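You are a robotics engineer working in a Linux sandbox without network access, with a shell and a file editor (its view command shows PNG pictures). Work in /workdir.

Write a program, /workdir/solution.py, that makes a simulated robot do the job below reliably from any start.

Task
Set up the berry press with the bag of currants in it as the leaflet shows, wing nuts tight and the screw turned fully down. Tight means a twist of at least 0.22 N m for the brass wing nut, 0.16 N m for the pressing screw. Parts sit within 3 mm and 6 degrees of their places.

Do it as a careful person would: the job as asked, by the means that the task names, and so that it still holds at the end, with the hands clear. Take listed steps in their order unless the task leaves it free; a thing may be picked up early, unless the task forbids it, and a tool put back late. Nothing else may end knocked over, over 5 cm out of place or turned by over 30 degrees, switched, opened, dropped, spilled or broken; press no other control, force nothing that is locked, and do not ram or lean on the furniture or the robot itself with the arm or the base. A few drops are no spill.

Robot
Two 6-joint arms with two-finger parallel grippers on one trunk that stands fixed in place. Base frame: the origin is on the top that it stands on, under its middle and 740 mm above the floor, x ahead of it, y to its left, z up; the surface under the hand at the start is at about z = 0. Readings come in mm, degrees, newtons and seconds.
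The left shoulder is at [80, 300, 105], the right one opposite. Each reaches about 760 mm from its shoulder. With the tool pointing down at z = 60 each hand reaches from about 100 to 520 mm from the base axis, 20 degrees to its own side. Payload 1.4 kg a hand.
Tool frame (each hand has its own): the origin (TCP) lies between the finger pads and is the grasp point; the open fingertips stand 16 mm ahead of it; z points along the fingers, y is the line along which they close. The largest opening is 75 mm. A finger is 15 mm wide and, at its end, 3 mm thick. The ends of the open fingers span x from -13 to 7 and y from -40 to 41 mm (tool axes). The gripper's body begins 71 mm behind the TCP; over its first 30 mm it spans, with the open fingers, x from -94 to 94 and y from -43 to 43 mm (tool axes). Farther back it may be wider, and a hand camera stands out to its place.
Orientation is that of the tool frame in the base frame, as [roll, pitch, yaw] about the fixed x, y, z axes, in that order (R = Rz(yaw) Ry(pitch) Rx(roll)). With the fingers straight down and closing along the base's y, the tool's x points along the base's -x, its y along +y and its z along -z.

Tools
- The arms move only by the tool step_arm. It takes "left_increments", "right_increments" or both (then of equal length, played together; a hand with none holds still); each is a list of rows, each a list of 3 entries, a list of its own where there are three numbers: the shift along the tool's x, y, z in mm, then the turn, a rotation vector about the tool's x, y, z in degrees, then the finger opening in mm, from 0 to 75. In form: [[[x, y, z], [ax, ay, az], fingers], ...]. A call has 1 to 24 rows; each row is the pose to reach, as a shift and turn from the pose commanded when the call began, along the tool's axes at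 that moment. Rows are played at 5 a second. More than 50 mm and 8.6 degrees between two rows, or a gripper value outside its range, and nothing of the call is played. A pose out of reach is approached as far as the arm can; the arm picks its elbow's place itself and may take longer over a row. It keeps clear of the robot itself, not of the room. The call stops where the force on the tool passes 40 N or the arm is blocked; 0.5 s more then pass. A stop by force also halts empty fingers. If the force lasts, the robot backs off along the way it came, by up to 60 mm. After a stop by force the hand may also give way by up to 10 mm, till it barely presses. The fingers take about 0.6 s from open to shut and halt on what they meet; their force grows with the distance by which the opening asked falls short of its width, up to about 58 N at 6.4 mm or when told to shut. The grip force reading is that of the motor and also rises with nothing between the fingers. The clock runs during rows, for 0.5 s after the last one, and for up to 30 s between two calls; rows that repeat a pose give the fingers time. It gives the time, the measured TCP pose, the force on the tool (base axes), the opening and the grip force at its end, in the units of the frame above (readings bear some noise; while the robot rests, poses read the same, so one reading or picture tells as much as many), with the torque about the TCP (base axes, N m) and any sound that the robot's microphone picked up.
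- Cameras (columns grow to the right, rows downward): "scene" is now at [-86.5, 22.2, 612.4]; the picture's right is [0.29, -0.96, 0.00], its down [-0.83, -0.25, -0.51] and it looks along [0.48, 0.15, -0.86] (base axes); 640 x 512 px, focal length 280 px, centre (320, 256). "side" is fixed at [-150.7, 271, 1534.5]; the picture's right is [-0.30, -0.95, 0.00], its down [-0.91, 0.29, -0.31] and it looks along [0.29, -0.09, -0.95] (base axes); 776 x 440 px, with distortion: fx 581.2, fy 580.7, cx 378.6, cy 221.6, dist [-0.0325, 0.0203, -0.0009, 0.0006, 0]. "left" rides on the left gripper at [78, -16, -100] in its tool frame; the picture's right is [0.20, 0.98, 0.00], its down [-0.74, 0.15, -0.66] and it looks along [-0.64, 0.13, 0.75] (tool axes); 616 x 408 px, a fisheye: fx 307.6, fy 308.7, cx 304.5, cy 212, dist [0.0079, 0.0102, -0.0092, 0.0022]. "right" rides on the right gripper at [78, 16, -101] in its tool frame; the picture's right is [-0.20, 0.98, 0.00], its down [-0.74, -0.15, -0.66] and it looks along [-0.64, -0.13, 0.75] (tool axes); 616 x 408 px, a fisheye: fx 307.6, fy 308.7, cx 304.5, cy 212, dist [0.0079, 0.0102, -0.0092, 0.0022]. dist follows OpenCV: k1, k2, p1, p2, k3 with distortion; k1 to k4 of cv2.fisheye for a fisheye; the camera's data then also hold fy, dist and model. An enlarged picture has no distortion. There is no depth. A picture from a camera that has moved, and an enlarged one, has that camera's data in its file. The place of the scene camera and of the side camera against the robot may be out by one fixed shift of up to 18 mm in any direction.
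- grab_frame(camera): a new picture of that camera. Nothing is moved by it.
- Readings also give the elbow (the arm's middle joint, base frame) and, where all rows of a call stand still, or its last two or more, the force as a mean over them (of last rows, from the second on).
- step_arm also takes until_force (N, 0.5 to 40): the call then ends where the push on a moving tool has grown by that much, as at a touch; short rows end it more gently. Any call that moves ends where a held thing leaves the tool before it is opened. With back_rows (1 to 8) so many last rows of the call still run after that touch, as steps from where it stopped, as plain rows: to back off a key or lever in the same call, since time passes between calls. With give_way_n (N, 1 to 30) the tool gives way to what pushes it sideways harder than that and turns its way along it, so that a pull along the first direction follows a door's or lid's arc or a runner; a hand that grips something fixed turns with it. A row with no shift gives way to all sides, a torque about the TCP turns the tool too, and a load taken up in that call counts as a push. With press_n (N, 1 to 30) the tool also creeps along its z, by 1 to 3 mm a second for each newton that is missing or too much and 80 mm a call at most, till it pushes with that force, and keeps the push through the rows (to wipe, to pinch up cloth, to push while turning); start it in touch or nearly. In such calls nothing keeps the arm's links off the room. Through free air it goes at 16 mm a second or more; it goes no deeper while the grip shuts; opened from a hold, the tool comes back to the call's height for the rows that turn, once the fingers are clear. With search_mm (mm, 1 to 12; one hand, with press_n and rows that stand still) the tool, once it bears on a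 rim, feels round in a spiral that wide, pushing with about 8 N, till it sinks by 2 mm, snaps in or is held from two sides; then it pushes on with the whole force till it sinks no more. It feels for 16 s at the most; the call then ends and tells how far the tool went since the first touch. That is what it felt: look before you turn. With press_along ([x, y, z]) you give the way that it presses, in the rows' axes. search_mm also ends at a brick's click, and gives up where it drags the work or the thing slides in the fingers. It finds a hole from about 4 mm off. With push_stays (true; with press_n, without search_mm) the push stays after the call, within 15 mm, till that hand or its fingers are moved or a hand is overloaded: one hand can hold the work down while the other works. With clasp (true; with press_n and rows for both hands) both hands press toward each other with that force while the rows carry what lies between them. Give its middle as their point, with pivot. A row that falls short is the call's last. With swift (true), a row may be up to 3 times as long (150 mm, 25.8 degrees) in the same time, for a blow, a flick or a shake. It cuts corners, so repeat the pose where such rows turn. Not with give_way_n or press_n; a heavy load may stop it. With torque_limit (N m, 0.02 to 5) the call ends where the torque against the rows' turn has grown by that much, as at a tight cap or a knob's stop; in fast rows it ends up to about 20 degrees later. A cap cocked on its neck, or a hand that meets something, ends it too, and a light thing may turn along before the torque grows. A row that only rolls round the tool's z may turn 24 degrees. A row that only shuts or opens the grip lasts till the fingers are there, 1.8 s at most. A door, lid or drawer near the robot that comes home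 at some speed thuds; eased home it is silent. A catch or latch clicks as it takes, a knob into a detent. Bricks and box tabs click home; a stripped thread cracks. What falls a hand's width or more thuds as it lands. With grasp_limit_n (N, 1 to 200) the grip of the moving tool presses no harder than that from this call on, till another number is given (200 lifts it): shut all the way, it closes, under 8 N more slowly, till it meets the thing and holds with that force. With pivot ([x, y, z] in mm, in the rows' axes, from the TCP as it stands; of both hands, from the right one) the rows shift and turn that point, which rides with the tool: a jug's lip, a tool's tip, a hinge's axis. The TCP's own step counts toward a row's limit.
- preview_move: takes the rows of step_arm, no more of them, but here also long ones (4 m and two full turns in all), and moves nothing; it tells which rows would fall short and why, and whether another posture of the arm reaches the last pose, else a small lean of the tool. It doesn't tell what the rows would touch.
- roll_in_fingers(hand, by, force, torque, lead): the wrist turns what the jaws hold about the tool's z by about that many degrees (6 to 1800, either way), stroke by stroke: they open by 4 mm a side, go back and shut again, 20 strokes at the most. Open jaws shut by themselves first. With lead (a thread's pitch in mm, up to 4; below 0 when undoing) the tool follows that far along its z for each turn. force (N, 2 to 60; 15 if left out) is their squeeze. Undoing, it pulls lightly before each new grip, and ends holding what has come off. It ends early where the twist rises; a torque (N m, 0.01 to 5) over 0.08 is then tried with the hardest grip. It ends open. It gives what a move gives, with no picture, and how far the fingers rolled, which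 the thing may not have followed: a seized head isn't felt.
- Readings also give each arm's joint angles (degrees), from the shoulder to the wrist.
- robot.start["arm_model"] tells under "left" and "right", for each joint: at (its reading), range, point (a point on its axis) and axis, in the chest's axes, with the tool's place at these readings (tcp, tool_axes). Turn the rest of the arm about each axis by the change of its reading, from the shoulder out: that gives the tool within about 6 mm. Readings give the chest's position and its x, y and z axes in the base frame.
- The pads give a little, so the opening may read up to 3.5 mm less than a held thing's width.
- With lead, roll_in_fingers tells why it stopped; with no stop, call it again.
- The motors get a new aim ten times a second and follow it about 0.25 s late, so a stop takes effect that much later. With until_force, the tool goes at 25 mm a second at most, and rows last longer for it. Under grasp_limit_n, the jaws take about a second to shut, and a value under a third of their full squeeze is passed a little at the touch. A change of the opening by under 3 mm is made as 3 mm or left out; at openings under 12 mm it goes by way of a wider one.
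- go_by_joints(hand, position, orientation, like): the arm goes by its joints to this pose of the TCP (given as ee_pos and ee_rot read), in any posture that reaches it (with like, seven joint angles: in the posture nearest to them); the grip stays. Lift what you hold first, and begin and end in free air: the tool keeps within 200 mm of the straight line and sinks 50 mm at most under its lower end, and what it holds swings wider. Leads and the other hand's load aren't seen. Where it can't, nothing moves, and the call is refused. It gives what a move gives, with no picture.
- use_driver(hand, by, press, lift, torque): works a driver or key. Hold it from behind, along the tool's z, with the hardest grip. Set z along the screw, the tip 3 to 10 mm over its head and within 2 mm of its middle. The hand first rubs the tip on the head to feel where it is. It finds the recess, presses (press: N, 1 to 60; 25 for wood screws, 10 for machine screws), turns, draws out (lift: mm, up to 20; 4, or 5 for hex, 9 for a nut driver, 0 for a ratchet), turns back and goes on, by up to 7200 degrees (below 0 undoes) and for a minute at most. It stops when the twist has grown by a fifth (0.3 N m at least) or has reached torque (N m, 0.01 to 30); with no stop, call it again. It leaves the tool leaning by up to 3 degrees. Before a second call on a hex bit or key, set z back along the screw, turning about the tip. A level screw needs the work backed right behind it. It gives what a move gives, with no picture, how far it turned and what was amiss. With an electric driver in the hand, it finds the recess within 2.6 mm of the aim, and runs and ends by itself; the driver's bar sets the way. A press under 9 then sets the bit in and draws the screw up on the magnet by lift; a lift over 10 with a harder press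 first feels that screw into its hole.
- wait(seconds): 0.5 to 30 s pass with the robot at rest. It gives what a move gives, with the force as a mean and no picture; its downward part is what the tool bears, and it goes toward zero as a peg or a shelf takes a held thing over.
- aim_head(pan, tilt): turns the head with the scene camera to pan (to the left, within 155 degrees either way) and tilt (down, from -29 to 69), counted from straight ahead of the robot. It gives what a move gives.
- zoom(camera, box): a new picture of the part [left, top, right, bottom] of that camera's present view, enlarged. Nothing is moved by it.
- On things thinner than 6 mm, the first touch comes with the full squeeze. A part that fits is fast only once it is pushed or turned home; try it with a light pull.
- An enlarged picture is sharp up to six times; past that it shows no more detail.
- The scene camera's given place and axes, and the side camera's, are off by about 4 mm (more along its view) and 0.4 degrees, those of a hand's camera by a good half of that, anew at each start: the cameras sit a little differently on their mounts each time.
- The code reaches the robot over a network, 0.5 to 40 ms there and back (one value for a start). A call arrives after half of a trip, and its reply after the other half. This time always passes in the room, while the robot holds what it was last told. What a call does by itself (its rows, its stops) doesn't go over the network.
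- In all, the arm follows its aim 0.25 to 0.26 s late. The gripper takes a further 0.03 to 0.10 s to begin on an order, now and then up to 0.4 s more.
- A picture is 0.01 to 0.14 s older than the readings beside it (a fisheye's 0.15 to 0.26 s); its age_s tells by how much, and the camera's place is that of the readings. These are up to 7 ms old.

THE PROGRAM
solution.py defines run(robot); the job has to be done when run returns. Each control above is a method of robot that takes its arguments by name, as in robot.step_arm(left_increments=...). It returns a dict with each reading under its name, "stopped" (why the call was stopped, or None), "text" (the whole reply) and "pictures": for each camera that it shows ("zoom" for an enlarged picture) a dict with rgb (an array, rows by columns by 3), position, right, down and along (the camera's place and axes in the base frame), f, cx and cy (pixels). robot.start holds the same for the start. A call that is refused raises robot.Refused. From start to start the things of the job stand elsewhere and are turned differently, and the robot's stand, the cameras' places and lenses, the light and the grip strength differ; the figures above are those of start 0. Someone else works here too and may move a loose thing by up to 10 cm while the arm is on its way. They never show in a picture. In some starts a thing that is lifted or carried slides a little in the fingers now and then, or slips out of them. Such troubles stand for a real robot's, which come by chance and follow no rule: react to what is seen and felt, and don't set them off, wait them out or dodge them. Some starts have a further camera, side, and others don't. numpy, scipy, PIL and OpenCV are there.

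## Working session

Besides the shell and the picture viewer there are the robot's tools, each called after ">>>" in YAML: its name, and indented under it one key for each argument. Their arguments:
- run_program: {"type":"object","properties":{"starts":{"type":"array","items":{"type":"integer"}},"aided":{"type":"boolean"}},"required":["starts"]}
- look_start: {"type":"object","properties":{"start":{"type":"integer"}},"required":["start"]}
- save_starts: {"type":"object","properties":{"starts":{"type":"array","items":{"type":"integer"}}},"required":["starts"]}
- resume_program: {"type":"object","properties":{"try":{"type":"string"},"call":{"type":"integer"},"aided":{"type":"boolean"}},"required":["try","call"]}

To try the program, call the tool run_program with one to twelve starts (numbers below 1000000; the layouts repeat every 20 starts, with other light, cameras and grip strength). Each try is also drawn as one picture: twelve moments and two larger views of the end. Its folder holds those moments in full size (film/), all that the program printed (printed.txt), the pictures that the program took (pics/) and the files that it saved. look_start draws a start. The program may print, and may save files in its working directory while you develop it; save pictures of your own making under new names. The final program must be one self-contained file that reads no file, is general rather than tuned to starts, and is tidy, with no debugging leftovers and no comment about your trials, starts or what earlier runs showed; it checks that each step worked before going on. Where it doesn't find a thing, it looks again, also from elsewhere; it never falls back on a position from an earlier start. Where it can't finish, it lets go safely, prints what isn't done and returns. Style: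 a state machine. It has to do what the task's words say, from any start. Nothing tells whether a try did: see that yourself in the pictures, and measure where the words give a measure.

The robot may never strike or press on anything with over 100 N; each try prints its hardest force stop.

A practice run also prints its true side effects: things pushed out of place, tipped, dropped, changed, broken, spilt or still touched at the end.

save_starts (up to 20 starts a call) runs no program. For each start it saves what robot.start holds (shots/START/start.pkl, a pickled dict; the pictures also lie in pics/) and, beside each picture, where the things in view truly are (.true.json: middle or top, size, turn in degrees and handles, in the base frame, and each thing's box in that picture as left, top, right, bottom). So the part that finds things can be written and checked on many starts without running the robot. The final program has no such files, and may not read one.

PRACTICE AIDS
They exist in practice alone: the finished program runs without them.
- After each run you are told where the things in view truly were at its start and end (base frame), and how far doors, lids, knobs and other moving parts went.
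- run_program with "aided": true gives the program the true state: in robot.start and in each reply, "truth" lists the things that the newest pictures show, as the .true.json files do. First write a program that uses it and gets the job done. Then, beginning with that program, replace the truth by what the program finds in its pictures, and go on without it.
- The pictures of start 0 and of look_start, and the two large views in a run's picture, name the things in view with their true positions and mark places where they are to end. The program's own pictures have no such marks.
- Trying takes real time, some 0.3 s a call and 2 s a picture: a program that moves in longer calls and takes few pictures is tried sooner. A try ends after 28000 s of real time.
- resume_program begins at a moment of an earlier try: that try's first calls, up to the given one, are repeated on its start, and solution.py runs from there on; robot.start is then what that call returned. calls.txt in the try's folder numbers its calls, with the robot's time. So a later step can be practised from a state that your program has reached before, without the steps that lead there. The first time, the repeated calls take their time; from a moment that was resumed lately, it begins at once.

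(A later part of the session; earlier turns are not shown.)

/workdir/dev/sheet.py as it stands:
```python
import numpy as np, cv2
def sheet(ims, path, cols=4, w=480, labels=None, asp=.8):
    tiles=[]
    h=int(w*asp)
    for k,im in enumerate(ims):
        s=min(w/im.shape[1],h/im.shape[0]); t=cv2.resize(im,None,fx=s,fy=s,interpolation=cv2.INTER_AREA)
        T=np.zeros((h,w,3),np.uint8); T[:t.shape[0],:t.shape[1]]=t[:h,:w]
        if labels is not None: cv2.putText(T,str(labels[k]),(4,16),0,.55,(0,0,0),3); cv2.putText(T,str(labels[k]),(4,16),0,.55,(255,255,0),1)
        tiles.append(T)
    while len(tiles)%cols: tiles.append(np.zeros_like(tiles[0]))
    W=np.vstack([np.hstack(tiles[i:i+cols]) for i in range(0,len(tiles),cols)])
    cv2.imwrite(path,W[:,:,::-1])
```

```bash
cd /workdir/dev; W=190 ./lg 038_start55 467 537 | head -110
```

```text
[467 692] see r press OK q0.78 n68 inn 0.7 -0.3 -0.7 -0.1 0.1 0.1 | at 348.9 -150.1 0.0
[467 692] see r half 1 OK q0.74 n132 inn 0.3 -0.4 -0.7 -0.4 -0.5 -0.1 | press 0.8 0.7 35.8 0.0 -0.4 89.5
[467 692] see r half 2 OK q0.86 n75 inn 0.0 0.2 -0.5 0.5 -0.1 -0.0 | press 1.0 0.8 36.2 0.1 -0.1 -91.1
[467 692] see r pin 2 NO | press -71.5 1.3 53.1 0.0 0.3 30.1
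[467 692] see r pin 1 OK q0.77 n45 inn -0.1 0.1 -1.0 0.5 1.7 1.6 | press 73.1 -0.6 53.0 0.1 0.1 -15.4
[467 692] see r nut 2 OK q0.72 n148 inn 0.3 0.2 -0.4 -1.5 -0.6 -0.8 | press 0.8 100.2 168.5 -0.9 -0.5 14.5
[467 692] == plan | left nut nut 2 wall 963
[467 692] == prepare_nut | left nut nut 2 wall 963
[467 692] == plan | right nut nut 2 wall 963
[467 692] == approach | right nut nut 1 right lean -16 w42.0 cost 10.0 final False wall 964
[468 697] >r 12r 174.4 -343.9 114.9 | 15.7 5.0 16.9 g56 @ 494.3 -375.5 68.1 F 1.0 0.1 1.7 M -0.01 0.00 0.02 gap 55.6 0.2 
[469 697] see r nut 1 OK q0.70 n158 inn -0.5 1.4 2.8 0.9 -1.8 3.3 | at 514.4 -366.7 20.1
[469 697] == grasp | right nut nut 1 wall 969
[470 698] >r 4r 3.8 2.5 21.3 | 1.1 -0.4 2.2 g56 @ 500.4 -372.5 46.8 F 0.7 -0.6 1.3 M 0.02 0.01 0.04 gap 55.6 0.0 
[471 698] see r nut 1 OK q0.63 n191 inn -0.6 -1.4 1.3 0.8 -0.2 2.1 | at 514.2 -366.4 19.3
[472 700] >r 5r 2.0 0.6 18.9 | 1.0 -0.4 0.5 g56 @ 508.0 -372.8 29.2 F -0.6 0.0 2.1 M 0.05 0.04 0.06 gap 55.6 0.1 
[473 700] see r nut 1 OK q0.54 n219 inn 0.1 -3.8 -0.5 -0.4 0.1 -3.7 | at 515.3 -366.3 18.6
[474 701] >r 2r -0.2 -0.4 2.0 | -1.2 -0.0 -0.3 g56 @ 508.0 -374.6 28.2 F -4.5 0.8 2.1 M 0.01 0.04 0.05 gap 55.6 0.0 
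[475 701] see r nut 1 OK q0.57 n214 inn 1.5 -0.7 0.2 0.2 -0.1 -3.8 | at 515.5 -366.8 18.5
[476 702] >r 2r -0.2 -0.8 1.3 | -1.4 -0.2 -0.4 g56 @ 508.8 -375.3 27.2 F -5.3 1.0 2.8 M 0.04 0.02 -0.02 gap 55.6 0.4 
[477 702] see r nut 1 OK q0.52 n210 inn 0.4 -1.4 -0.3 -0.0 0.3 -0.1 | at 515.7 -366.8 18.4
[478 703] >r 3r 0.0 0.0 0.0 g0 grasp_limit_n=60 @ 510.0 -375.0 26.7 F -4.6 0.9 -0.1 M -0.02 -0.02 0.00 gap 42.3 52.4 
[479 704] >r 4r -11.2 -3.2 -22.1 g0 @ 510.0 -374.9 48.5 F -0.7 1.0 -2.3 M 0.03 -0.01 0.01 gap 42.3 53.0 
[480 704] see r nut 1 OK q0.69 n199 inn -0.1 -1.9 -1.4 0.5 -1.1 -4.4 | at 518.0 -366.7 39.3
[480 704] == carry | right nut nut 1 wall 982
[481 710] >r 24r -49.1 426.3 -248.5 | -32.7 -12.9 -7.1 g0 @ 309.5 35.2 239.3 F 1.3 0.7 2.0 M 0.02 -0.02 0.07 gap 42.3 52.9 
[482 713] >r 11r 252.1 -13.3 43.7 | 17.0 52.6 3.0 g0 @ 162.3 -34.7 42.4 F 1.4 1.5 0.6 M -0.02 0.03 0.06 gap 42.3 52.7 
[483 713] see r nut 1 OK q0.75 n190 inn 0.5 -3.0 -0.5 -1.0 0.4 -3.0 | at 178.2 -45.6 32.3
[483 713] == fit | right nut nut 1 wall 995
[484 714] >r 5r -5.4 0.9 20.1 | 1.3 -0.6 0.5 g0 @ 163.5 -33.8 22.9 F 0.4 0.9 3.1 M 0.00 0.01 0.04 gap 42.3 52.7 
[485 714] see r nut 1 OK q0.72 n198 inn 0.6 -1.6 -0.5 -0.2 0.3 -2.7 | at 180.1 -45.5 12.1
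[485 714] == release | right nut nut 1 wall 998
[486 715] >r 1r 0.0 0.0 0.0 g56 @ 163.2 -34.3 22.1 F 0.4 1.5 1.2 M 0.01 0.03 0.05 gap 56.3 0.1 
[487 717] >r 5r -2.1 -0.1 -39.7 | 0.3 -0.2 0.3 g56 @ 169.7 -27.9 59.0 F 1.2 0.6 -1.6 M 0.04 0.01 0.00 gap 56.3 0.1 
[488 717] see r nut 1 OK q0.65 n160 inn 4.0 3.1 -0.8 -0.5 1.9 -20.4 | at 182.7 -49.1 12.7
[488 717] == plan | right nut nut 1 wall 1003
[488 717] == approach | right nut nut 1 right lean 32 w39.46709007300815 cost 5.7 final True wall 1005
[489 721] >r 8r 41.1 0.2 -1.4 | -2.5 -46.7 0.5 g53 @ 138.4 -51.3 68.4 F -0.9 2.9 -0.1 M -0.05 0.01 0.01 gap 53.5 0.1 
[490 721] see r nut 1 OK q0.75 n177 inn 0.0 -0.3 -0.8 -0.5 -0.3 -0.7 | at 183.2 -48.7 12.6
[490 721] == grasp | right nut nut 1 wall 1010
[491 723] >r 4r 0.6 -0.1 22.7 | -0.5 0.0 0.5 g53 @ 148.8 -43.8 51.8 F -1.2 -0.9 1.4 M -0.06 0.02 -0.04 gap 53.5 0.0 
[492 723] see r nut 1 OK q0.74 n197 inn 1.0 -1.0 -1.6 -0.1 -0.2 0.3 | at 184.1 -48.6 12.0
[493 724] >r 5r 2.0 -0.9 20.6 | 0.1 0.4 -0.3 g53 @ 157.2 -37.7 33.8 F -0.5 -1.2 1.1 M -0.03 0.01 -0.02 gap 53.5 0.1 
[494 724] see r nut 1 OK q0.68 n221 inn -0.2 -0.6 -0.8 0.8 0.0 0.2 | at 184.3 -48.3 11.9
[495 726] >r 3r 0.0 0.0 0.0 g0 grasp_limit_n=60 @ 158.9 -36.5 34.4 F -0.7 -0.7 0.7 M 0.02 -0.10 -0.03 gap 0.0 36.9 
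[495 726] !! Trouble the fingers shut to 0 mm, not on the nut
[495 726] == recover | right nut nut 1 wall 1016
[496 727] >r 2r -2.2 0.3 0.5 | -0.1 -0.6 0.0 g0 @ 158.3 -36.1 33.6 F -0.3 0.5 0.2 M -0.03 -0.02 -0.01 gap 0.0 36.8 
[497 728] >r 1r -0.0 0.0 -0.0 g20 @ 159.3 -36.7 33.4 F -0.9 -3.1 0.2 M -0.05 0.00 -0.03 gap 19.9 0.1 
[498 729] >r 4r -8.8 0.5 -12.1 g20 @ 159.3 -35.6 47.2 F -0.5 -1.0 -2.7 M 0.02 -0.03 0.00 gap 19.9 0.0 
[499 734] >r 24r 94.4 -576.8 -345.7 | 76.1 -19.5 82.2 g20 @ 256.3 -677.0 251.9 F -2.5 3.4 -4.2 M -0.06 -0.03 -0.02 gap 19.9 0.1 
[500 737] >r 12r 66.2 -468.0 -55.9 | 38.7 9.4 28.2 g20 @ -215.0 -693.8 179.9 F 0.5 -0.1 0.1 M 0.01 0.00 -0.10 gap 19.9 0.1 
[501 737] see s nut 1 NO q0.02 n214 inn -2.8 -1.1 1.2 1.8 -7.1 0.3 | at 184.3 -48.3 11.9
[501 737] == hunt | right nut nut 1 wall 1027
[501 737] == search | right nut nut 1 wall 1027
[502 743] >r 24r 506.2 56.8 -437.7 | -89.1 9.5 -135.5 g20 @ 215.5 -177.1 189.3 F 2.5 0.0 1.9 M 0.01 0.03 0.02 gap 19.9 0.0 
[503 744] >r 4r 54.6 63.9 -7.7 | -10.2 3.9 -20.3 g20 @ 135.9 -156.9 178.8 F 0.2 0.3 1.6 M 0.01 -0.05 -0.04 gap 19.9 0.1 
[504 745] >r 1r -0.0 0.0 0.0 g75 @ 134.9 -157.4 178.6 F 1.0 0.3 1.1 M 0.04 0.00 -0.05 gap 74.9 0.0 
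[505 745] sift 0.44 q0.74 t90 219 -22 11 | 0.44L q0.70 t90 219 -22 11 | 0.39L q0.68 t90 211 -30 21 | 0.34L q0.59 t180 215 -30 11
[505 745] discover r nut 1 174.9 -54.1 0.0 FOUND 216.0 -21.1 10.5 tilt 90 1s
[506 749] >r 12r -122.4 21.5 88.7 | 11.3 15.6 -81.7 g75 @ 186.3 -18.2 147.6 F -0.8 -3.3 -0.6 M 0.06 0.02 0.00 gap 74.9 0.2 
[507 749] see r nut 1 OK q0.75 n107 inn 0.2 0.5 0.1 1.5 1.8 1.1 | at 221.5 -30.3 10.5
[507 749] tint nut 1 0.73
[508 754] >r 23r 20.5 30.4 1.1 | -30.1 -2.3 165.0 g75 @ 183.2 -53.5 137.3 F -1.2 -1.0 -2.3 M -0.01 -0.03 0.02 gap 74.9 0.2 
[509 754] see r nut 1 OK q0.80 n105 inn 1.0 1.6 -0.7 1.6 0.4 0.8 | at 221.8 -30.4 10.5
[509 754] tint nut 1 0.68
[509 754] == audit | right nut nut 1 wall 1044
[509 754] == plan | right nut nut 1 wall 1044
[509 754] == approach | right nut nut 1 right lean -16 w39.46709007300815 cost 3.3 final True wall 1045
[510 760] >r 21r 5.2 31.5 99.0 | 34.2 27.4 -145.9 g53 @ 198.5 13.9 61.5 F -0.7 -3.8 0.2 M 0.05 0.05 -0.02 gap 52.8 0.0 
[511 760] see r nut 1 OK q0.67 n162 inn 2.6 0.5 -0.0 1.2 0.5 0.3 | at 220.0 -31.0 10.5
[511 760] == grasp | right nut nut 1 wall 1050
[512 761] >r 4r 1.1 3.8 23.2 | 0.2 0.9 -1.1 g53 @ 200.0 6.5 41.1 F 0.0 1.3 0.8 M -0.05 0.08 -0.02 gap 52.8 0.0 
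[513 761] see r nut 1 OK q0.68 n176 inn 1.3 2.6 -1.5 0.7 -0.6 0.2 | at 220.2 -31.4 10.5
[514 762] >r 5r 0.4 1.1 19.7 | 0.1 0.1 0.2 g53 @ 202.2 3.4 21.7 F -0.1 -0.1 1.8 M 0.00 0.06 -0.03 gap 52.8 0.1 
[515 762] see r nut 1 OK q0.60 n201 inn -1.2 -1.8 0.3 0.4 0.2 -0.6 | at 220.4 -31.4 10.5
[516 764] >r 2r 0.3 -0.3 1.2 | 0.2 0.1 -0.0 g53 @ 202.6 3.2 20.8 F -1.4 0.3 4.1 M 0.10 -0.02 0.05 gap 52.8 0.0 
[517 764] see r nut 1 OK q0.61 n199 inn -0.6 -1.5 0.4 0.3 0.4 -0.4 | at 220.4 -31.3 10.5
[518 765] >r 3r 0.0 0.0 0.0 g0 grasp_limit_n=60 @ 203.0 2.8 20.7 F -1.7 -0.9 4.5 M -0.07 0.11 -0.05 gap 41.3 53.1 
[519 766] >r 4r 5.6 -1.3 -24.3 g0 @ 202.9 3.9 43.1 F 0.2 -0.6 -2.0 M 0.03 0.00 0.03 gap 40.9 50.7 
[520 766] see r nut 1 OK q0.62 n176 inn 1.5 0.7 -1.1 -0.7 -0.2 -0.4 | at 220.0 -30.8 32.8
[520 766] == carry | right nut nut 1 wall 1062
[521 772] >r 22r 322.3 24.0 -117.8 | 63.9 -51.7 101.4 g0 @ 332.8 -252.9 230.9 F 1.0 -1.2 1.4 M -0.06 0.06 0.05 gap 40.9 50.6 
[522 772] see r press OK q0.79 n32 inn -1.2 0.3 -0.6 -0.1 0.1 -0.2 | at 348.9 -150.1 0.0
[522 772] see r nut 1 OK q0.66 n188 inn -0.7 2.4 1.3 0.7 0.7 1.4 | press -2.9 -101.8 193.4 -0.0 1.3 121.2
[522 772] == fit | right nut nut 1 wall 1069
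[523 773] >r 5r 12.1 2.4 4.9 | 0.9 -0.6 1.1 g0 @ 334.4 -250.5 217.3 F -0.3 -0.8 1.5 M -0.03 0.05 0.03 gap 40.9 51.2 
[524 773] see r press OK q0.84 n35 inn -0.3 0.5 -0.6 0.1 -0.3 -0.4 | at 348.9 -150.0 0.0
[524 773] see r nut 1 OK q0.61 n188 inn -0.3 0.4 -0.6 0.2 0.5 1.2 | press -1.2 -100.2 179.6 0.0 0.6 120.6
[525 775] >r 5r -0.6 0.1 0.8 | 0.5 -0.3 0.5 g0 @ 334.8 -250.9 217.3 F 1.0 0.3 2.6 M -0.01 0.08 0.00 gap 40.9 50.9 
[526 775] see r press OK q0.81 n35 inn 0.5 -0.8 -0.5 -0.4 -0.3 -0.3 | at 348.9 -150.0 0.0
[526 775] see r nut 1 OK q0.63 n178 inn -0.2 -0.5 -0.1 0.5 0.3 1.0 | press -0.6 -100.3 179.3 0.2 0.5 120.6
[527 776] >r 3r 9.4 0.6 2.3 | 0.5 -0.3 0.4 g0 until_force=14 @ 337.0 -249.7 212.1 F -1.0 -1.4 3.6 M -0.02 0.12 0.04 gap 40.6 49.2 
[528 776] see r press OK q0.86 n35 inn -0.5 0.3 -0.2 -0.2 -0.1 -0.3 | at 348.9 -150.0 0.0
[528 776] see r nut 1 OK q0.69 n154 inn -0.6 -1.3 1.1 9.6 -0.9 1.2 | press 2.6 -99.8 175.5 6.1 8.1 121.0
[529 777] >r 3r 5.0 0.5 -4.4 | 0.7 -9.2 2.8 g0 until_force=14 @ 332.2 -249.8 210.1 F -1.0 -1.9 1.5 M -0.03 0.03 0.03 gap 40.6 48.7 
[530 777] see r press OK q0.76 n24 inn -2.4 0.1 -0.8 -0.6 -1.8 1.2 | at 348.9 -150.0 0.0
[530 777] see r nut 1 OK q0.70 n151 inn -0.1 0.4 0.1 2.9 0.1 0.9 | press 2.9 -99.7 173.8 0.1 1.0 120.2
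[531 778] >r 2r 2.8 0.9 -0.7 | 0.4 -2.0 0.7 g0 until_force=14 @ 331.8 -249.8 209.5 F -3.3 -1.6 4.0 M -0.06 0.15 0.06 gap 40.6 48.5 
[532 778] see r press OK q0.86 n21 inn -0.0 0.5 0.1 -0.0 0.5 -0.8 | at 348.9 -150.0 0.0
[532 778] see r nut 1 OK q0.70 n148 inn 0.2 0.4 -0.6 4.3 0.4 0.6 | press 3.3 -99.7 173.2 0.5 1.2 120.0
[533 779] >r 3r -8.6 0.2 2.8 | 0.2 -1.9 0.4 g0 @ 331.6 -250.6 207.3 F -2.1 -1.0 2.4 M -0.03 0.13 -0.03 gap 18.5 53.2 STOP 2 (right hand): the held thing left the tool; the commanded pose is 
[534 782] >r 4r 0.0 -0.0 0.0 g0 press_n=6 search_mm=3 press_along=[ 1. -0. -0.] @ 329.0 -251.0 207.9 F 0.3 -0.5 -3.0 M 0.02 -0.10 0.05 gap 18.5 52.8 STOP 4 (right hand): the force on the too
[535 782] see r press OK q0.91 n22 inn -0.1 0.7 -0.0 -0.1 0.3 -0.5 | at 348.9 -150.0 0.0
[535 782] see r nut 1 OK q0.65 n35 inn 2.5 4.1 -0.0 -22.0 5.2 0.2 | press 3.2 -99.8 174.0 -21.8 -20.9 115.8
[536 785] >r 10r -22.6 -1.5 5.8 | -4.1 17.8 -5.8 g0 @ 332.5 -253.5 229.8 F 0.6 1.5 -1.0 M 0.01 -0.06 -0.04 gap 18.5 52.7 
[536 785] !! Trouble the nut does not go into its place
[536 785] == recover | right nut nut 1 wall 1096
[537 785] see r press OK q0.74 n31 inn 0.4 -0.9 1.1 0.0 0.1 -0.1 | at 348.8 -150.0 -0.0
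[537 785] see r nut 1 OK q0.81 n68 inn 3.4 5.1 -0.0 -7.3 2.2 -0.3 | press -5.8 -101.7 194.3 -13.5 -10.1 122.1
```

```bash
cd /workdir/dev; grep -h "out of reach" ../runs/03[3-8]*/log.txt | sed 's/.*gap [0-9.]* [0-9.]*//' | sed 's/[0-9]\+/N/g' | cut -c1-260 | sort | uniq -c | sort -rn | head -8; grep -E "^\[(637|646) " ../runs/038_start53/log.txt | grep step_arm | cut -c100-500; grep -nE "FORCED|discover|Trouble|== (audit|approach|set_aside|shove)" ../runs/038_start52/log.txt | cut -d: -f2- | cut -c1-130 | sed -n '8,70p'
```

```text
     46   right hand out of reach, approached as far as the arm can: row N (row N: the arm would meet the robot's body; short by N.N mm and N.N degrees)
      9   right hand out of reach, approached as far as the arm can: row N (row N: joint N at its end (N is at the shoulder); short by N.N mm and N.N degrees)
      7   left hand out of reach, approached as far as the arm can: row N (row N: the arm would meet the robot's body; short by N.N mm and N.N degrees)
      2   left hand out of reach, approached as far as the arm can: row N (row N: joint N at its end (N is at the shoulder); short by N.N mm and N.N degrees)
1 M 0.03 0.03 -0.03 gap 42.3 56.9  left hand out of reach, approached as far as the arm can: row 10 (row 10: the arm would meet the robot's body; short by 21.0 mm and 7.0 degrees)
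 0.01 0.08 -0.01 gap 42.3 57.7  left hand out of reach, approached as far as the arm can: row 3 (row 3: the arm would meet the robot's body; short by 12.0 mm and 5.0 degrees)
[118 178]     discover l half 1 315.0 256.2 0.0 FOUND 322.4 385.4 33.8 tilt 91 12s
[123 198] == audit | left half half 1  wall 254
[123 198] == approach | left half half 2 left lean 24 w6.4 cost 1.6 final True wall 259
[143 225] == approach | right half half 1 left lean -16 w6.4 cost 9.4 final False wall 300
[157 246]   > FORCED DROP @ 346.9 318.1 77.6 gap 0.0
[157 246] !! Trouble the half has slipped out of the fingers
[162 255]     discover l half 1 323.8 386.1 0.0 FOUND 316.3 397.2 33.0 tilt 90 11s
[166 274] == audit | right half half 1  wall 359
[168 277] == approach | right half half 1 left lean 44 w6.4 cost 9.5 final False wall 366
[179 300] !! Trouble the left arm was stopped: stopped in row 8 (left hand): the held thing left the tool; the commanded pose is n
[183 305]     discover l half 1 423.2 409.5 0.0 FOUND 449.8 437.0 35.5 tilt 90 15s
[187 323] == audit | right half half 1  wall 430
[189 327] == approach | right half half 1 left lean 40 w6.4 cost 5.2 final True wall 435
[224 372] == approach | front pin pin 1 right lean 32 w14.8 cost 1.8 final True wall 498
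[237 387]   > FORCED DROP @ 261.3 -337.1 195.1 gap 0.0
[237 387] !! Trouble the right arm was stopped: forced: held thing left
[240 393]     discover s pin 1 270.1 -338.1 0.0 FOUND 204.8 -428.8 6.1 tilt 86 1s
[245 404] == audit | front pin pin 1  wall 535
[249 416] == approach | right half half 1 left lean 24 w6.4 cost 1.2 final True wall 546
[271 437] == approach | left half half 2 left lean 16 w6.4 cost 1.1 final True wall 583
[296 464] == approach | front pin pin 2 right lean 32 w14.8 cost 1.9 final True wall 622
[339 511] == approach | front pin pin 2 right lean 24 w14.8 cost 2.6 final True wall 704
[365 539] == approach | right half half 1 left lean 24 w6.4 cost 1.2 final True wall 759
[387 569] == approach | back pin pin 1 right lean -16 w14.8 cost 8.6 final False wall 807
[402 584]   > FORCED DROP @ 175.0 -415.6 40.1 gap 0.0
[402 584] !! Trouble the pin has slipped out of the fingers
[408 593]     discover s pin 1 209.0 -430.2 0.0 FOUND 204.0 -433.3 3.9 tilt 85 1s
[408 593] == audit | back pin pin 1  wall 837
[408 593] == approach | back pin pin 1 right lean -16 w14.8 cost 9.1 final False wall 840
[430 633] == approach | back pin pin 1 left lean 48 w14.8 cost 4.2 final True wall 886
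[475 687] == approach | bag bag left lean 24 w17 cost 1.1 final True wall 992
[486 704]   > FORCED DROP @ 349.9 52.9 220.6 gap 0.0
[486 704] !! Trouble the left arm was stopped: forced: held thing left
[490 708] == audit | bag bag  wall 1022
[490 708] == approach | bag bag left lean 24 w17 cost 1.3 final True wall 1022
[502 718] !! Trouble the left hand does not get to the bag
[508 729] == approach | bag bag left lean 16 w17 cost 2.0 final True wall 1069
[520 745] !! Trouble the fingers shut to 1 mm, not on the bag
[525 755] == approach | bag bag right lean 32 w17 cost 2.5 final True wall 1101
[533 770] !! Trouble the fingers shut to 0 mm, not on the bag
[538 781] == approach | bag bag right lean 24 w17 cost 2.7 final True wall 1126
[546 795] !! Trouble the fingers shut to 0 mm, not on the bag
[552 807] == approach | bag bag right lean 24 w17 cost 4.0 final True wall 1154
[560 822] !! Trouble the fingers shut to 0 mm, not on the bag
[566 833] == approach | bag bag left lean 24 w17 cost 4.7 final True wall 1182
[576 848] !! Trouble the fingers shut to 0 mm, not on the bag
[582 859] == approach | bag bag right lean 24 w17 cost 5.5 final True wall 1211
[596 876] !! Trouble the fingers shut to 0 mm, not on the bag
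[601 887] == approach | bag bag right lean 24 w17 cost 7.0 final True wall 1244
[633 924] == approach | disc disc left lean 24 w37 cost 1.0 final True wall 1322
[660 963] == approach | yoke yoke right lean 32 w33.8 cost 2.6 final True wall 1377
[676 981]   > FORCED DROP @ 465.1 -273.6 46.9 gap 0.0
[676 981] !! Trouble the yoke has slipped out of the fingers
[680 989]     discover r yoke 463.7 -266.6 0.0 FOUND 463.1 -267.4 9.0 tilt 0 1s
[684 999] == audit | yoke yoke  wall 1411
[684 999] == approach | yoke yoke right lean 32 w33.8 cost 2.7 final True wall 1411
[696 1015] !! Trouble the yoke is not to be seen in the fingers
[714 1037] == approach | back pin pin 1 left lean 32 w14.8 cost 5.3 final True wall 1462
[726 1052] !! Trouble the pin does not go into its place
[734 1059] == approach | back pin pin 1 left lean 32 w14.8 cost 2.8 final True wall 1497
[745 1069] !! Trouble the pin does not go into its place
[753 1076] == approach | left nut nut 1 left lean 24 w21 cost 1.7 final True wall 1526
[774 1098] == approach | front pin pin 2 left lean 24 w14.8 cost 1.8 final True wall 1556
```

```bash
cd /workdir/dev; sed -n 95,184p src/a_geometry.py; cat offl.py
```

```text
                (4, 3.4, (0, 0, -10)), (5, 6.9, (0, 0, -70)))


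def shoulder(hand):
    return shift(60, 300 * SIDE[hand], 105)


def other_hand(hand):
    return "right" if hand == "left" else "left"


def hands_near(point):
    return ("left", "right") if point[1] > 0 else ("right", "left")


def links(base, joints):
    """The frames of the six links and of the tool."""
    offsets = (HERE, shift(20), shift(z=UPPER_ARM), shift(FOREARM, 0, FOREARM_RISE), shift(z=-WRIST), HERE)
    frames, frame = [], base
    for i, zero in enumerate((0, 0, 90, 90, 0, 0)):
        frame = frame @ offsets[i] @ turn(JOINT_AXES[i], joints[..., i] - zero)
        frames.append(frame)
    return frames + [frame @ FLANGE_TO_TOOL]


def solve(base, tool):
    """The joint angles that put the tool at a pose; NaN where it is too far."""
    flange = inv(base) @ tool @ inv(FLANGE_TO_TOOL)
    wrist = flange[..., :3, 3]
    swing = np.degrees(np.arctan2(wrist[..., 1], wrist[..., 0]))
    rest = turn(Z, -swing) @ flange
    pitch = np.arctan2(rest[..., 0, 2], rest[..., 2, 2])
    out = norm(wrist[..., :2]) - 20 + WRIST * np.sin(pitch)
    up = wrist[..., 2] + WRIST * np.cos(pitch)
    forearm = np.hypot(FOREARM, FOREARM_RISE)
    cosine = (out ** 2 + up ** 2 - UPPER_ARM ** 2 - forearm ** 2) / (2 * UPPER_ARM * forearm)
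    bend = np.arccos(np.where(abs(cosine) < 1, cosine, np.nan))
    lift = np.degrees(np.arctan2(out, up) - np.arctan2(forearm * np.sin(bend), UPPER_ARM + forearm * np.cos(bend)))
    elbow = np.degrees(bend + np.arctan2(FOREARM_RISE, FOREARM))
    return np.stack([swing, lift, elbow, np.degrees(pitch) + 180 - lift - elbow,
                     -np.degrees(np.arcsin(np.clip(rest[..., 1, 2], -1, 1))),
                     np.degrees(np.arctan2(rest[..., 1, 0], rest[..., 1, 1]))], -1)


def joint_room(joints):
    """Degrees left to the nearest joint limit, an all but straight elbow counting as one."""
    room = np.minimum((np.minimum(joints - LOWEST, HIGHEST - joints)).min(-1), joints[..., 2] - 30)
    return np.nan_to_num(room, nan=-90)


def gravity_torques(joints):
    frames = links(HERE, joints)
    torques = np.zeros(joints.shape)
    for link, weight, centre in LINK_WEIGHTS:
        point = apply(frames[link], [centre])[..., 0, :]
        for j in range(1, min(link, 4) + 1):
            lever, axis = point - frames[j][..., :3, 3], frames[j][..., :3, JOINT_AXES[j]]
            torques[..., j] += weight / 1000 * (axis[..., 1] * lever[..., 0] - axis[..., 0] * lever[..., 1])
    return torques


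def camera_mount(hand):
    return np.array([78.0, -16 * SIDE[hand], -100])


@cache
def arm_balls(hand, gap):
    """Balls that cover an arm: for each link, rows of x, y, z and radius."""
    def chain(start, end, count):
        return np.linspace(start, end, count)

    tool = [chain((-44, 0, -166, 34), (-44, 0, -100, 34), 4), chain((-30, 0, -125, 10), (*camera_mount(hand), 10), 8),
            [(*camera_mount(hand), 19)]]
    tool += [chain((x, -36, -80, 15), (x, 36, -80, 15), 5) for x in (-80, -56, -32, -8)]
    for side in (1, -1):
        for z, back, radius, count in ((13.5, -5, 2, 4), (8, -9, 2.5, 4), (1, -14, 3.5, 4), (-8, -20, 5, 4),
                                       (-20, -30, 7, 4), (-35, -42, 9.5, 4), (-52, -52, 12, 4), (-68, -62, 14, 4)):
            y = side * (gap / 2 + radius)
            tool.append(chain((10 - radius, y, z, radius), (back, y, z, radius), count))
    return {0: chain((0, 0, -70, 48), (10, 0, 0, 52), 3), 1: chain((0, 0, 40, 44), (0, 0, UPPER_ARM, 48), 7),
            2: chain((20, 0, 50, 44), (FOREARM, 0, FOREARM_RISE, 42), 7),
            3: np.array([(0, 0, -40, 42), (55, 0, -70, 38), (55, 0, -35, 38)]), 6: np.vstack(tool)}


def balls_at(hand, gap, frames, first_link=0):
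    """The centres and radii of an arm's balls, the tool's coming last."""
    balls = {link: rows for link, rows in arm_balls(hand, round(gap)).items() if link >= first_link}
    centres = np.concatenate([apply(frames[link], rows[:, :3]) for link, rows in balls.items()], -2)
    return centres, np.concatenate([rows[:, 3] for rows in balls.values()])

from sol import *
import sol,pickle,time,json,glob
from sheet import sheet
np.set_printoptions(precision=2,suppress=True,linewidth=170)
def truth(s):
    th={}
    for f in glob.glob(f'/workdir/shots/{s%20}/pics/*.true.json'):
        for t in json.load(open(f))['things']: th[(t['name'],tuple(t['centre']))]=t
    out={}
    for t in th.values():
        n=t['name']; k=[k for k in('holder','grid','half','pin','bag','disc','yoke','nut','screw','leaflet','basin') if k in n][0]
        c=t['centre']; T=shift(c[0],c[1])@turn(Z,t['yaw'])
        if k in('grid','yoke'): T=T@turn(Z,90)
        if k=='half': T=T@turn(Z,180)@shift(-26.5)
        if k=='pin': T=T@shift(z=6)
        if k=='screw': T=T@KINDS['screw'].rests[0]@shift(z=-43) if t['tilt']>45 else T@shift(z=6)
        if k=='screw' and t['tilt']>45: T[2,3]=6.6
        if k=='leaflet': T=T@turn(Z,90)@shift(-96)
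        if k in('half','pin','nut'): k+=' 2' if k+' 1' in out else ' 1'
        out[k]=T
    return out
class FakeRig:
    def __init__(s,b): s.belief=b; s.gap={h:75 for h in SIDE}
def mkpic(d):
    p=Picture.__new__(Picture); p.__dict__.update(d); p.camera='scene'; return p
def draw(eyes,pic,names=None,scale=1):
    b=eyes.belief; im=cv2.resize(pic.rgb,None,fx=scale,fy=scale,interpolation=cv2.INTER_CUBIC).copy()
    for n in names or b.places:
        T=inv(b.eye(pic))@b.pose(n); f=Fit(pic,kind_of(n).shape,T,np.zeros((6,6)),eyes.cover(pic,[n]))
        for u,v in ((f.trace(T)[1]+.5)*scale-.5).round().astype(int): im[v,u]=(0,255,255)
    return im
def load(s):
    L=pickle.load(open(f'/workdir/runs/006_start{s}/log.pkl','rb'))[:-1]
    b=Belief(); b.joints=L[0][2]; return b,Eyes(FakeRig(b)),{t:mkpic(d) for t,d,_ in L}
STARTS=[0,1,2,3,4,6,7,8,10,13,15,17]
import os
class _U(pickle.Unpickler):
    def persistent_load(s,i): return None if i=='robot' else getattr(sol,i[2:])
def state(run,n=None):
    fs=sorted(glob.glob(f'/workdir/runs/{run}/st/*.pkl')); fs=[f for f in fs if n is None or int(os.path.basename(f)[:4])<=n]
    return _U(open(fs[-1],'rb')).load()
def picture(run,n):
    f=glob.glob(f'/workdir/runs/{run}/pics/{n:03d}_*.json')[0]; d=json.load(open(f)); d['rgb']=cv2.imread(f[:-4]+'png')[:,:,::-1].copy()
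    c=f[:-5].split('_')[-1]; return Picture('scene' if c=='zoom' else c,d)
```

```bash
cd /workdir/dev; W=170 ./lg 038_start52 486 521 "== plan" | head -70; cat cr.py | head -30
```

```text
[486 704] > FORCED DROP @ 349.9 52.9 220.6 gap 0.0
[486 704] !! Trouble the left arm was stopped: forced: held thing left
[486 704] == recover | bag bag wall 1017
[487 706] > wait r seconds=1 @ -211.1 -692.7 180.9 F -0.5 -0.5 0.8 M 0.01 0.00 -0.02 gap 28.6 0.0 
[487 706] == hunt | bag bag wall 1018
[488 707] >l 3r 47.8 15.4 -16.1 | 0.9 4.6 -0.1 g0 @ 325.1 101.5 214.2 F 2.5 -2.7 2.3 M 0.00 -0.03 0.04 gap 0.0 0.1 
[489 708] >l 1r 0.0 0.0 0.0 g75 @ 325.2 101.4 214.0 F 0.2 0.4 0.5 M -0.03 0.00 -0.02 gap 75.0 0.2 
[490 708] see l press OK q0.71 n242 inn 0.6 0.3 -0.3 0.2 0.1 0.0 | at 349.5 50.0 0.0
[490 708] see l bag OK q0.43 n142 inn 4.3 -8.0 6.2 -2.8 -9.4 -2.0 | press 10.1 -9.9 52.5 -2.6 -9.0 -0.0
[490 708] tint bag 0.91
[490 708] == audit | bag bag wall 1022
[490 708] == approach | bag bag left lean 24 w17 cost 1.3 final True wall 1022
[491 711] >l 3r -22.7 -23.1 61.1 | -4.2 -12.2 1.9 g37 @ 336.7 55.4 165.8 F -1.8 0.0 -0.9 M 0.01 0.00 -0.03 gap 59.4 0.1 
[492 711] see l press OK q0.76 n155 inn -0.8 0.0 -0.0 0.2 -0.1 0.0 | at 349.5 50.0 -0.0
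[492 711] see l bag NO q0.24 n140 inn 2.4 1.2 -1.6 -1.1 0.5 -0.2 | press 10.1 -9.9 52.4 1.0 -9.6 -44.9
[492 711] == grasp | bag bag wall 1025
[493 712] >l 4r 6.6 -1.2 22.1 | -0.4 -0.1 -0.0 g37 @ 349.6 47.1 151.3 F -0.3 -1.0 9.6 M 0.16 -0.08 0.05 gap 39.0 0.3 
[494 712] see l press OK q0.77 n132 inn -1.0 -0.4 -1.8 0.1 0.1 -0.1 | at 349.5 50.0 0.0
[494 712] see l bag NO q0.10 n172 inn 0.6 0.6 -1.3 0.4 -0.2 0.2 | press 10.1 -9.9 52.4 1.0 -9.6 -44.9
[495 714] >l 6r 16.6 -5.1 19.9 | 1.0 2.4 -0.1 g37 @ 352.0 44.1 132.1 F -2.6 2.4 15.0 M 0.16 -0.16 -0.01 gap 36.2 0.2 
[496 714] see l press OK q0.83 n122 inn -0.8 0.6 -1.5 0.2 0.5 -0.1 | at 349.5 50.0 0.0
[496 714] see l bag NO q0.17 n131 inn -0.3 -0.4 1.5 -0.8 0.6 0.7 | press 10.1 -9.9 52.4 1.0 -9.6 -44.9
[497 715] >l 3r 10.2 -2.9 2.5 | 1.0 2.5 -0.4 g37 @ 352.6 43.3 130.0 F -2.7 2.3 17.4 M 0.21 -0.26 -0.05 gap 36.2 0.3 
[498 715] see l press OK q0.83 n111 inn -1.1 1.4 -0.9 0.1 0.6 -0.1 | at 349.5 50.0 0.0
[498 715] see l bag NO q0.16 n141 inn 0.3 0.2 0.2 -0.6 -1.2 2.3 | press 10.1 -9.9 52.5 1.0 -9.6 -44.9
[499 717] >l 3r 11.0 -2.6 0.4 | 1.2 2.4 -0.6 g37 @ 352.7 45.4 127.0 F -0.8 0.4 19.5 M 0.30 -0.35 0.05 gap 36.3 1.4 
[500 717] see l press OK q0.81 n110 inn -0.9 2.4 -2.9 0.3 0.8 0.0 | at 349.5 50.0 0.0
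[500 717] see l bag NO q0.21 n137 inn -1.7 0.4 5.0 0.0 0.5 0.9 | press 10.1 -9.9 52.5 1.0 -9.6 -44.9
[501 718] >l 3r 10.6 -3.1 -0.3 | 0.9 2.6 -0.5 g37 @ 351.5 45.7 124.6 F -0.3 -0.1 18.9 M 0.24 -0.40 0.01 gap 36.3 1.5 
[502 718] see l press OK q0.61 n114 inn -2.3 0.4 -1.9 0.2 0.6 0.2 | at 349.5 50.0 0.0
[502 718] see l bag NO q0.22 n141 inn -1.1 0.0 3.4 -0.0 0.8 0.6 | press 10.1 -9.9 52.5 1.0 -9.6 -44.9
[502 718] !! Trouble the left hand does not get to the bag
[502 718] == recover | bag bag wall 1050
[503 719] >l 2r -1.5 0.4 0.3 | -0.1 -0.3 0.1 g37 @ 352.1 44.9 124.6 F -0.7 0.8 18.9 M 0.21 -0.42 -0.01 gap 36.3 1.2 
[504 720] >l 1r 0.0 0.0 0.0 g56 @ 346.6 41.0 124.2 F -1.0 -1.7 18.3 M 0.30 -0.46 0.06 gap 56.3 0.5 
[505 721] >l 4r -8.1 1.3 -12.5 g56 @ 334.1 51.8 124.1 F 0.3 -0.8 5.7 M 0.10 -0.20 -0.03 gap 56.3 0.4 
[506 727] >l 24r 521.5 356.0 -316.5 | -64.0 -7.4 -101.5 g56 @ 155.9 743.2 212.7 F -0.4 -2.4 -1.1 M 0.03 0.01 -0.01 gap 56.3 0.0 
[507 729] >l 10r 107.8 357.7 -108.1 | -34.3 -1.6 -38.5 g56 @ -229.8 696.8 245.3 F 2.8 -4.2 -4.1 M 0.03 0.01 -0.03 gap 56.3 0.1 
[508 729] see s bag OK q0.42 n168 inn -11.9 -4.6 3.3 0.6 1.5 4.3 | press 0.1 -4.3 52.7 1.3 -8.6 -33.4
[508 729] == approach | bag bag left lean 16 w17 cost 2.0 final True wall 1069
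[509 735] >l 24r 595.3 -259.8 -519.8 | 78.1 3.2 107.7 g37 @ 438.6 202.6 183.2 F 5.7 -1.8 2.0 M 0.01 -0.01 -0.04 gap 35.8 0.0 
[510 736] >l 5r 76.3 -160.0 -33.4 | 10.3 2.1 23.9 g37 @ 334.8 57.2 168.0 F -0.2 -0.2 -0.8 M 0.00 0.00 -0.05 gap 35.8 0.0 
[511 736] see l press OK q0.77 n285 inn 0.8 0.8 0.3 0.0 -0.1 0.0 | at 349.4 50.0 0.0
[511 736] see l bag OK q0.50 n158 inn -3.3 3.5 -3.3 0.3 0.3 4.7 | press -0.4 0.2 50.0 1.2 -8.5 -30.9
[511 736] == grasp | bag bag wall 1076
[512 738] >l 5r 11.5 -1.5 24.5 | -1.0 0.3 -2.3 g37 @ 332.4 58.6 141.7 F 1.9 -2.2 1.9 M 0.03 0.05 -0.03 gap 35.8 0.1 
[513 738] see l press OK q0.80 n329 inn -0.9 -1.3 0.5 -0.0 -0.0 -0.1 | at 349.5 49.7 0.0
[513 738] see l bag OK q0.37 n141 inn -0.7 -0.6 -1.6 -0.1 0.5 -0.1 | press -0.4 0.1 49.0 1.1 -8.5 -30.0
[514 740] >l 5r 3.3 -3.0 19.6 | -0.1 -0.0 -0.8 g37 @ 335.8 53.5 124.9 F 0.3 -0.1 1.1 M 0.02 0.05 -0.03 gap 35.8 0.0 
[515 740] see l press OK q0.78 n315 inn 0.6 0.5 -0.4 0.1 -0.0 0.0 | at 349.6 49.8 0.0
[515 740] see l bag OK q0.39 n128 inn -0.3 -0.2 -1.7 0.2 -0.1 -1.7 | press -0.3 0.1 48.3 1.1 -8.5 -29.5
[516 741] >l 2r 1.7 0.7 3.4 | -0.3 -0.1 -0.6 g37 @ 335.5 54.5 119.1 F 2.1 -2.2 0.9 M 0.03 0.04 -0.04 gap 35.8 0.0 
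[517 741] see l press OK q0.79 n321 inn -0.1 -0.3 0.9 -0.0 -0.0 -0.0 | at 349.7 49.9 0.0
[517 741] see l bag OK q0.41 n104 inn -0.6 -0.4 -0.6 -0.1 0.3 1.7 | press -0.3 0.0 48.0 1.1 -8.5 -29.2
[518 742] >l 2r -0.8 -0.2 -0.8 | -0.0 0.1 -0.4 g37 @ 336.4 53.3 121.1 F -0.7 1.0 -0.7 M -0.03 0.02 -0.03 gap 35.8 0.1 
[519 742] see l press OK q0.78 n318 inn 0.4 0.2 0.3 0.0 0.0 -0.0 | at 349.7 49.9 0.0
[519 742] see l bag OK q0.39 n109 inn -1.6 -0.7 0.0 0.2 -0.0 0.6 | press -0.5 0.0 47.9 1.1 -8.5 -29.0
[520 745] >l 3r 0.0 0.0 0.0 g0 grasp_limit_n=20 @ 336.2 57.8 120.9 F -0.8 0.6 -0.6 M 0.04 -0.03 0.02 gap 1.0 0.0 STOP 3 (left hand): the held thing left the tool; the com
[520 745] !! Trouble the fingers shut to 1 mm, not on the bag
[520 745] == recover | bag bag wall 1092
[521 746] >l 1r 0.0 0.0 0.0 g21 @ 336.2 57.8 121.0 F 0.5 -0.5 0.5 M -0.02 -0.02 -0.01 gap 21.0 0.0 
import sys,glob,cv2
from sheet import sheet
fs=[];cols=3;w=460
for a in sys.argv[1:]:
    if a.startswith('c='): cols=int(a[2:]); continue
    if a.startswith('w='): w=int(a[2:]); continue
    run,n,*k=a.split(':')
    fs+=sorted(glob.glob(f'/workdir/runs/{run.replace("/","_start")}/ov/{int(n):04d}_{"".join(k)}*.jpg'))[:1]
sheet([cv2.imread(f)[:,:,::-1] for f in fs],'/workdir/m.png',min(cols,len(fs)),w,[f.split('/')[-3][-2:]+' '+f.split('/')[-1] for f in fs],asp=408/616)
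```

```bash
cd /workdir/dev; grep -c "meet the robot's body" ../runs/03[3-8]*/log.txt | grep -v ":0"; grep -h "meet the robot's body" ../runs/03[3-8]*/log.txt | sed 's/.*step_arm \(.\).*@ \([-0-9. ]*\) F.*short by \([0-9.]*\).*/\1 \2 \3/' | awk '{printf "%s %d %d %d s%d; ", $1,$2,$3,$4,$5}' | cut -c1-1500
```

```text
../runs/034_start43/log.txt:32
../runs/036_start67/log.txt:14
../runs/038_start53/log.txt:7
r 91 -43 56 s6; r 91 -43 56 s6; r 91 -43 56 s6; r 91 -43 56 s5; r 91 -43 56 s6; r 91 -43 56 s5; r 91 -43 56 s6; r 91 -43 56 s6; r 91 -43 56 s6; r 91 -43 56 s6; r 98 -41 65 s10; r 98 -40 64 s4; r 98 -41 64 s6; r 98 -41 64 s7; r 98 -41 64 s6; r 98 -41 64 s6; r 98 -41 64 s6; r 98 -41 64 s6; r 99 -41 64 s5; r 99 -41 64 s7; r 99 -41 64 s6; r 99 -42 63 s8; r 99 -42 63 s5; r 99 -42 63 s5; r 99 -42 63 s6; r 99 -42 63 s6; r 99 -42 63 s6; r 99 -42 63 s6; r 99 -42 63 s6; r 99 -42 63 s6; r 99 -42 63 s6; r 99 -42 63 s5; r 96 -140 99 s3; r 96 -140 99 s5; r 96 -140 99 s6; r 96 -140 99 s5; r 96 -140 99 s5; r 104 -138 85 s5; r 104 -138 85 s5; r 104 -138 85 s5; r 104 -138 85 s5; r 86 -142 108 s8; r 86 -142 108 s6; r 86 -142 108 s6; r 86 -142 108 s6; r 86 -142 108 s6; l 109 77 107 s4; l 71 148 39 s21; l 71 148 39 s6; l 71 148 39 s6; l 102 152 55 s12; l 102 152 55 s6; l 102 152 55 s6; 
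```

```bash
cd /workdir/dev; python3 cr.py 038/52:490:bag 038/52:492:bag 038/52:508:bag 038/52:511:bag 038/52:519:bag 038/52:633:bag c=3 w=500; ls ../runs/038_start52/ov | grep bag | tail -12 | tr '\n' ' '
```

```text
0608_bag_ok.jpg 0610_bag_ok.jpg 0612_bag_ok.jpg 0614_bag_ok.jpg 0616_bag_ok.jpg 0618_bag_ok.jpg 0620_bag_ok.jpg 0622_bag_ok.jpg 0624_bag_ok.jpg 0626_bag_ok.jpg 0628_bag_ok.jpg 0631_bag_ok.jpg 
```

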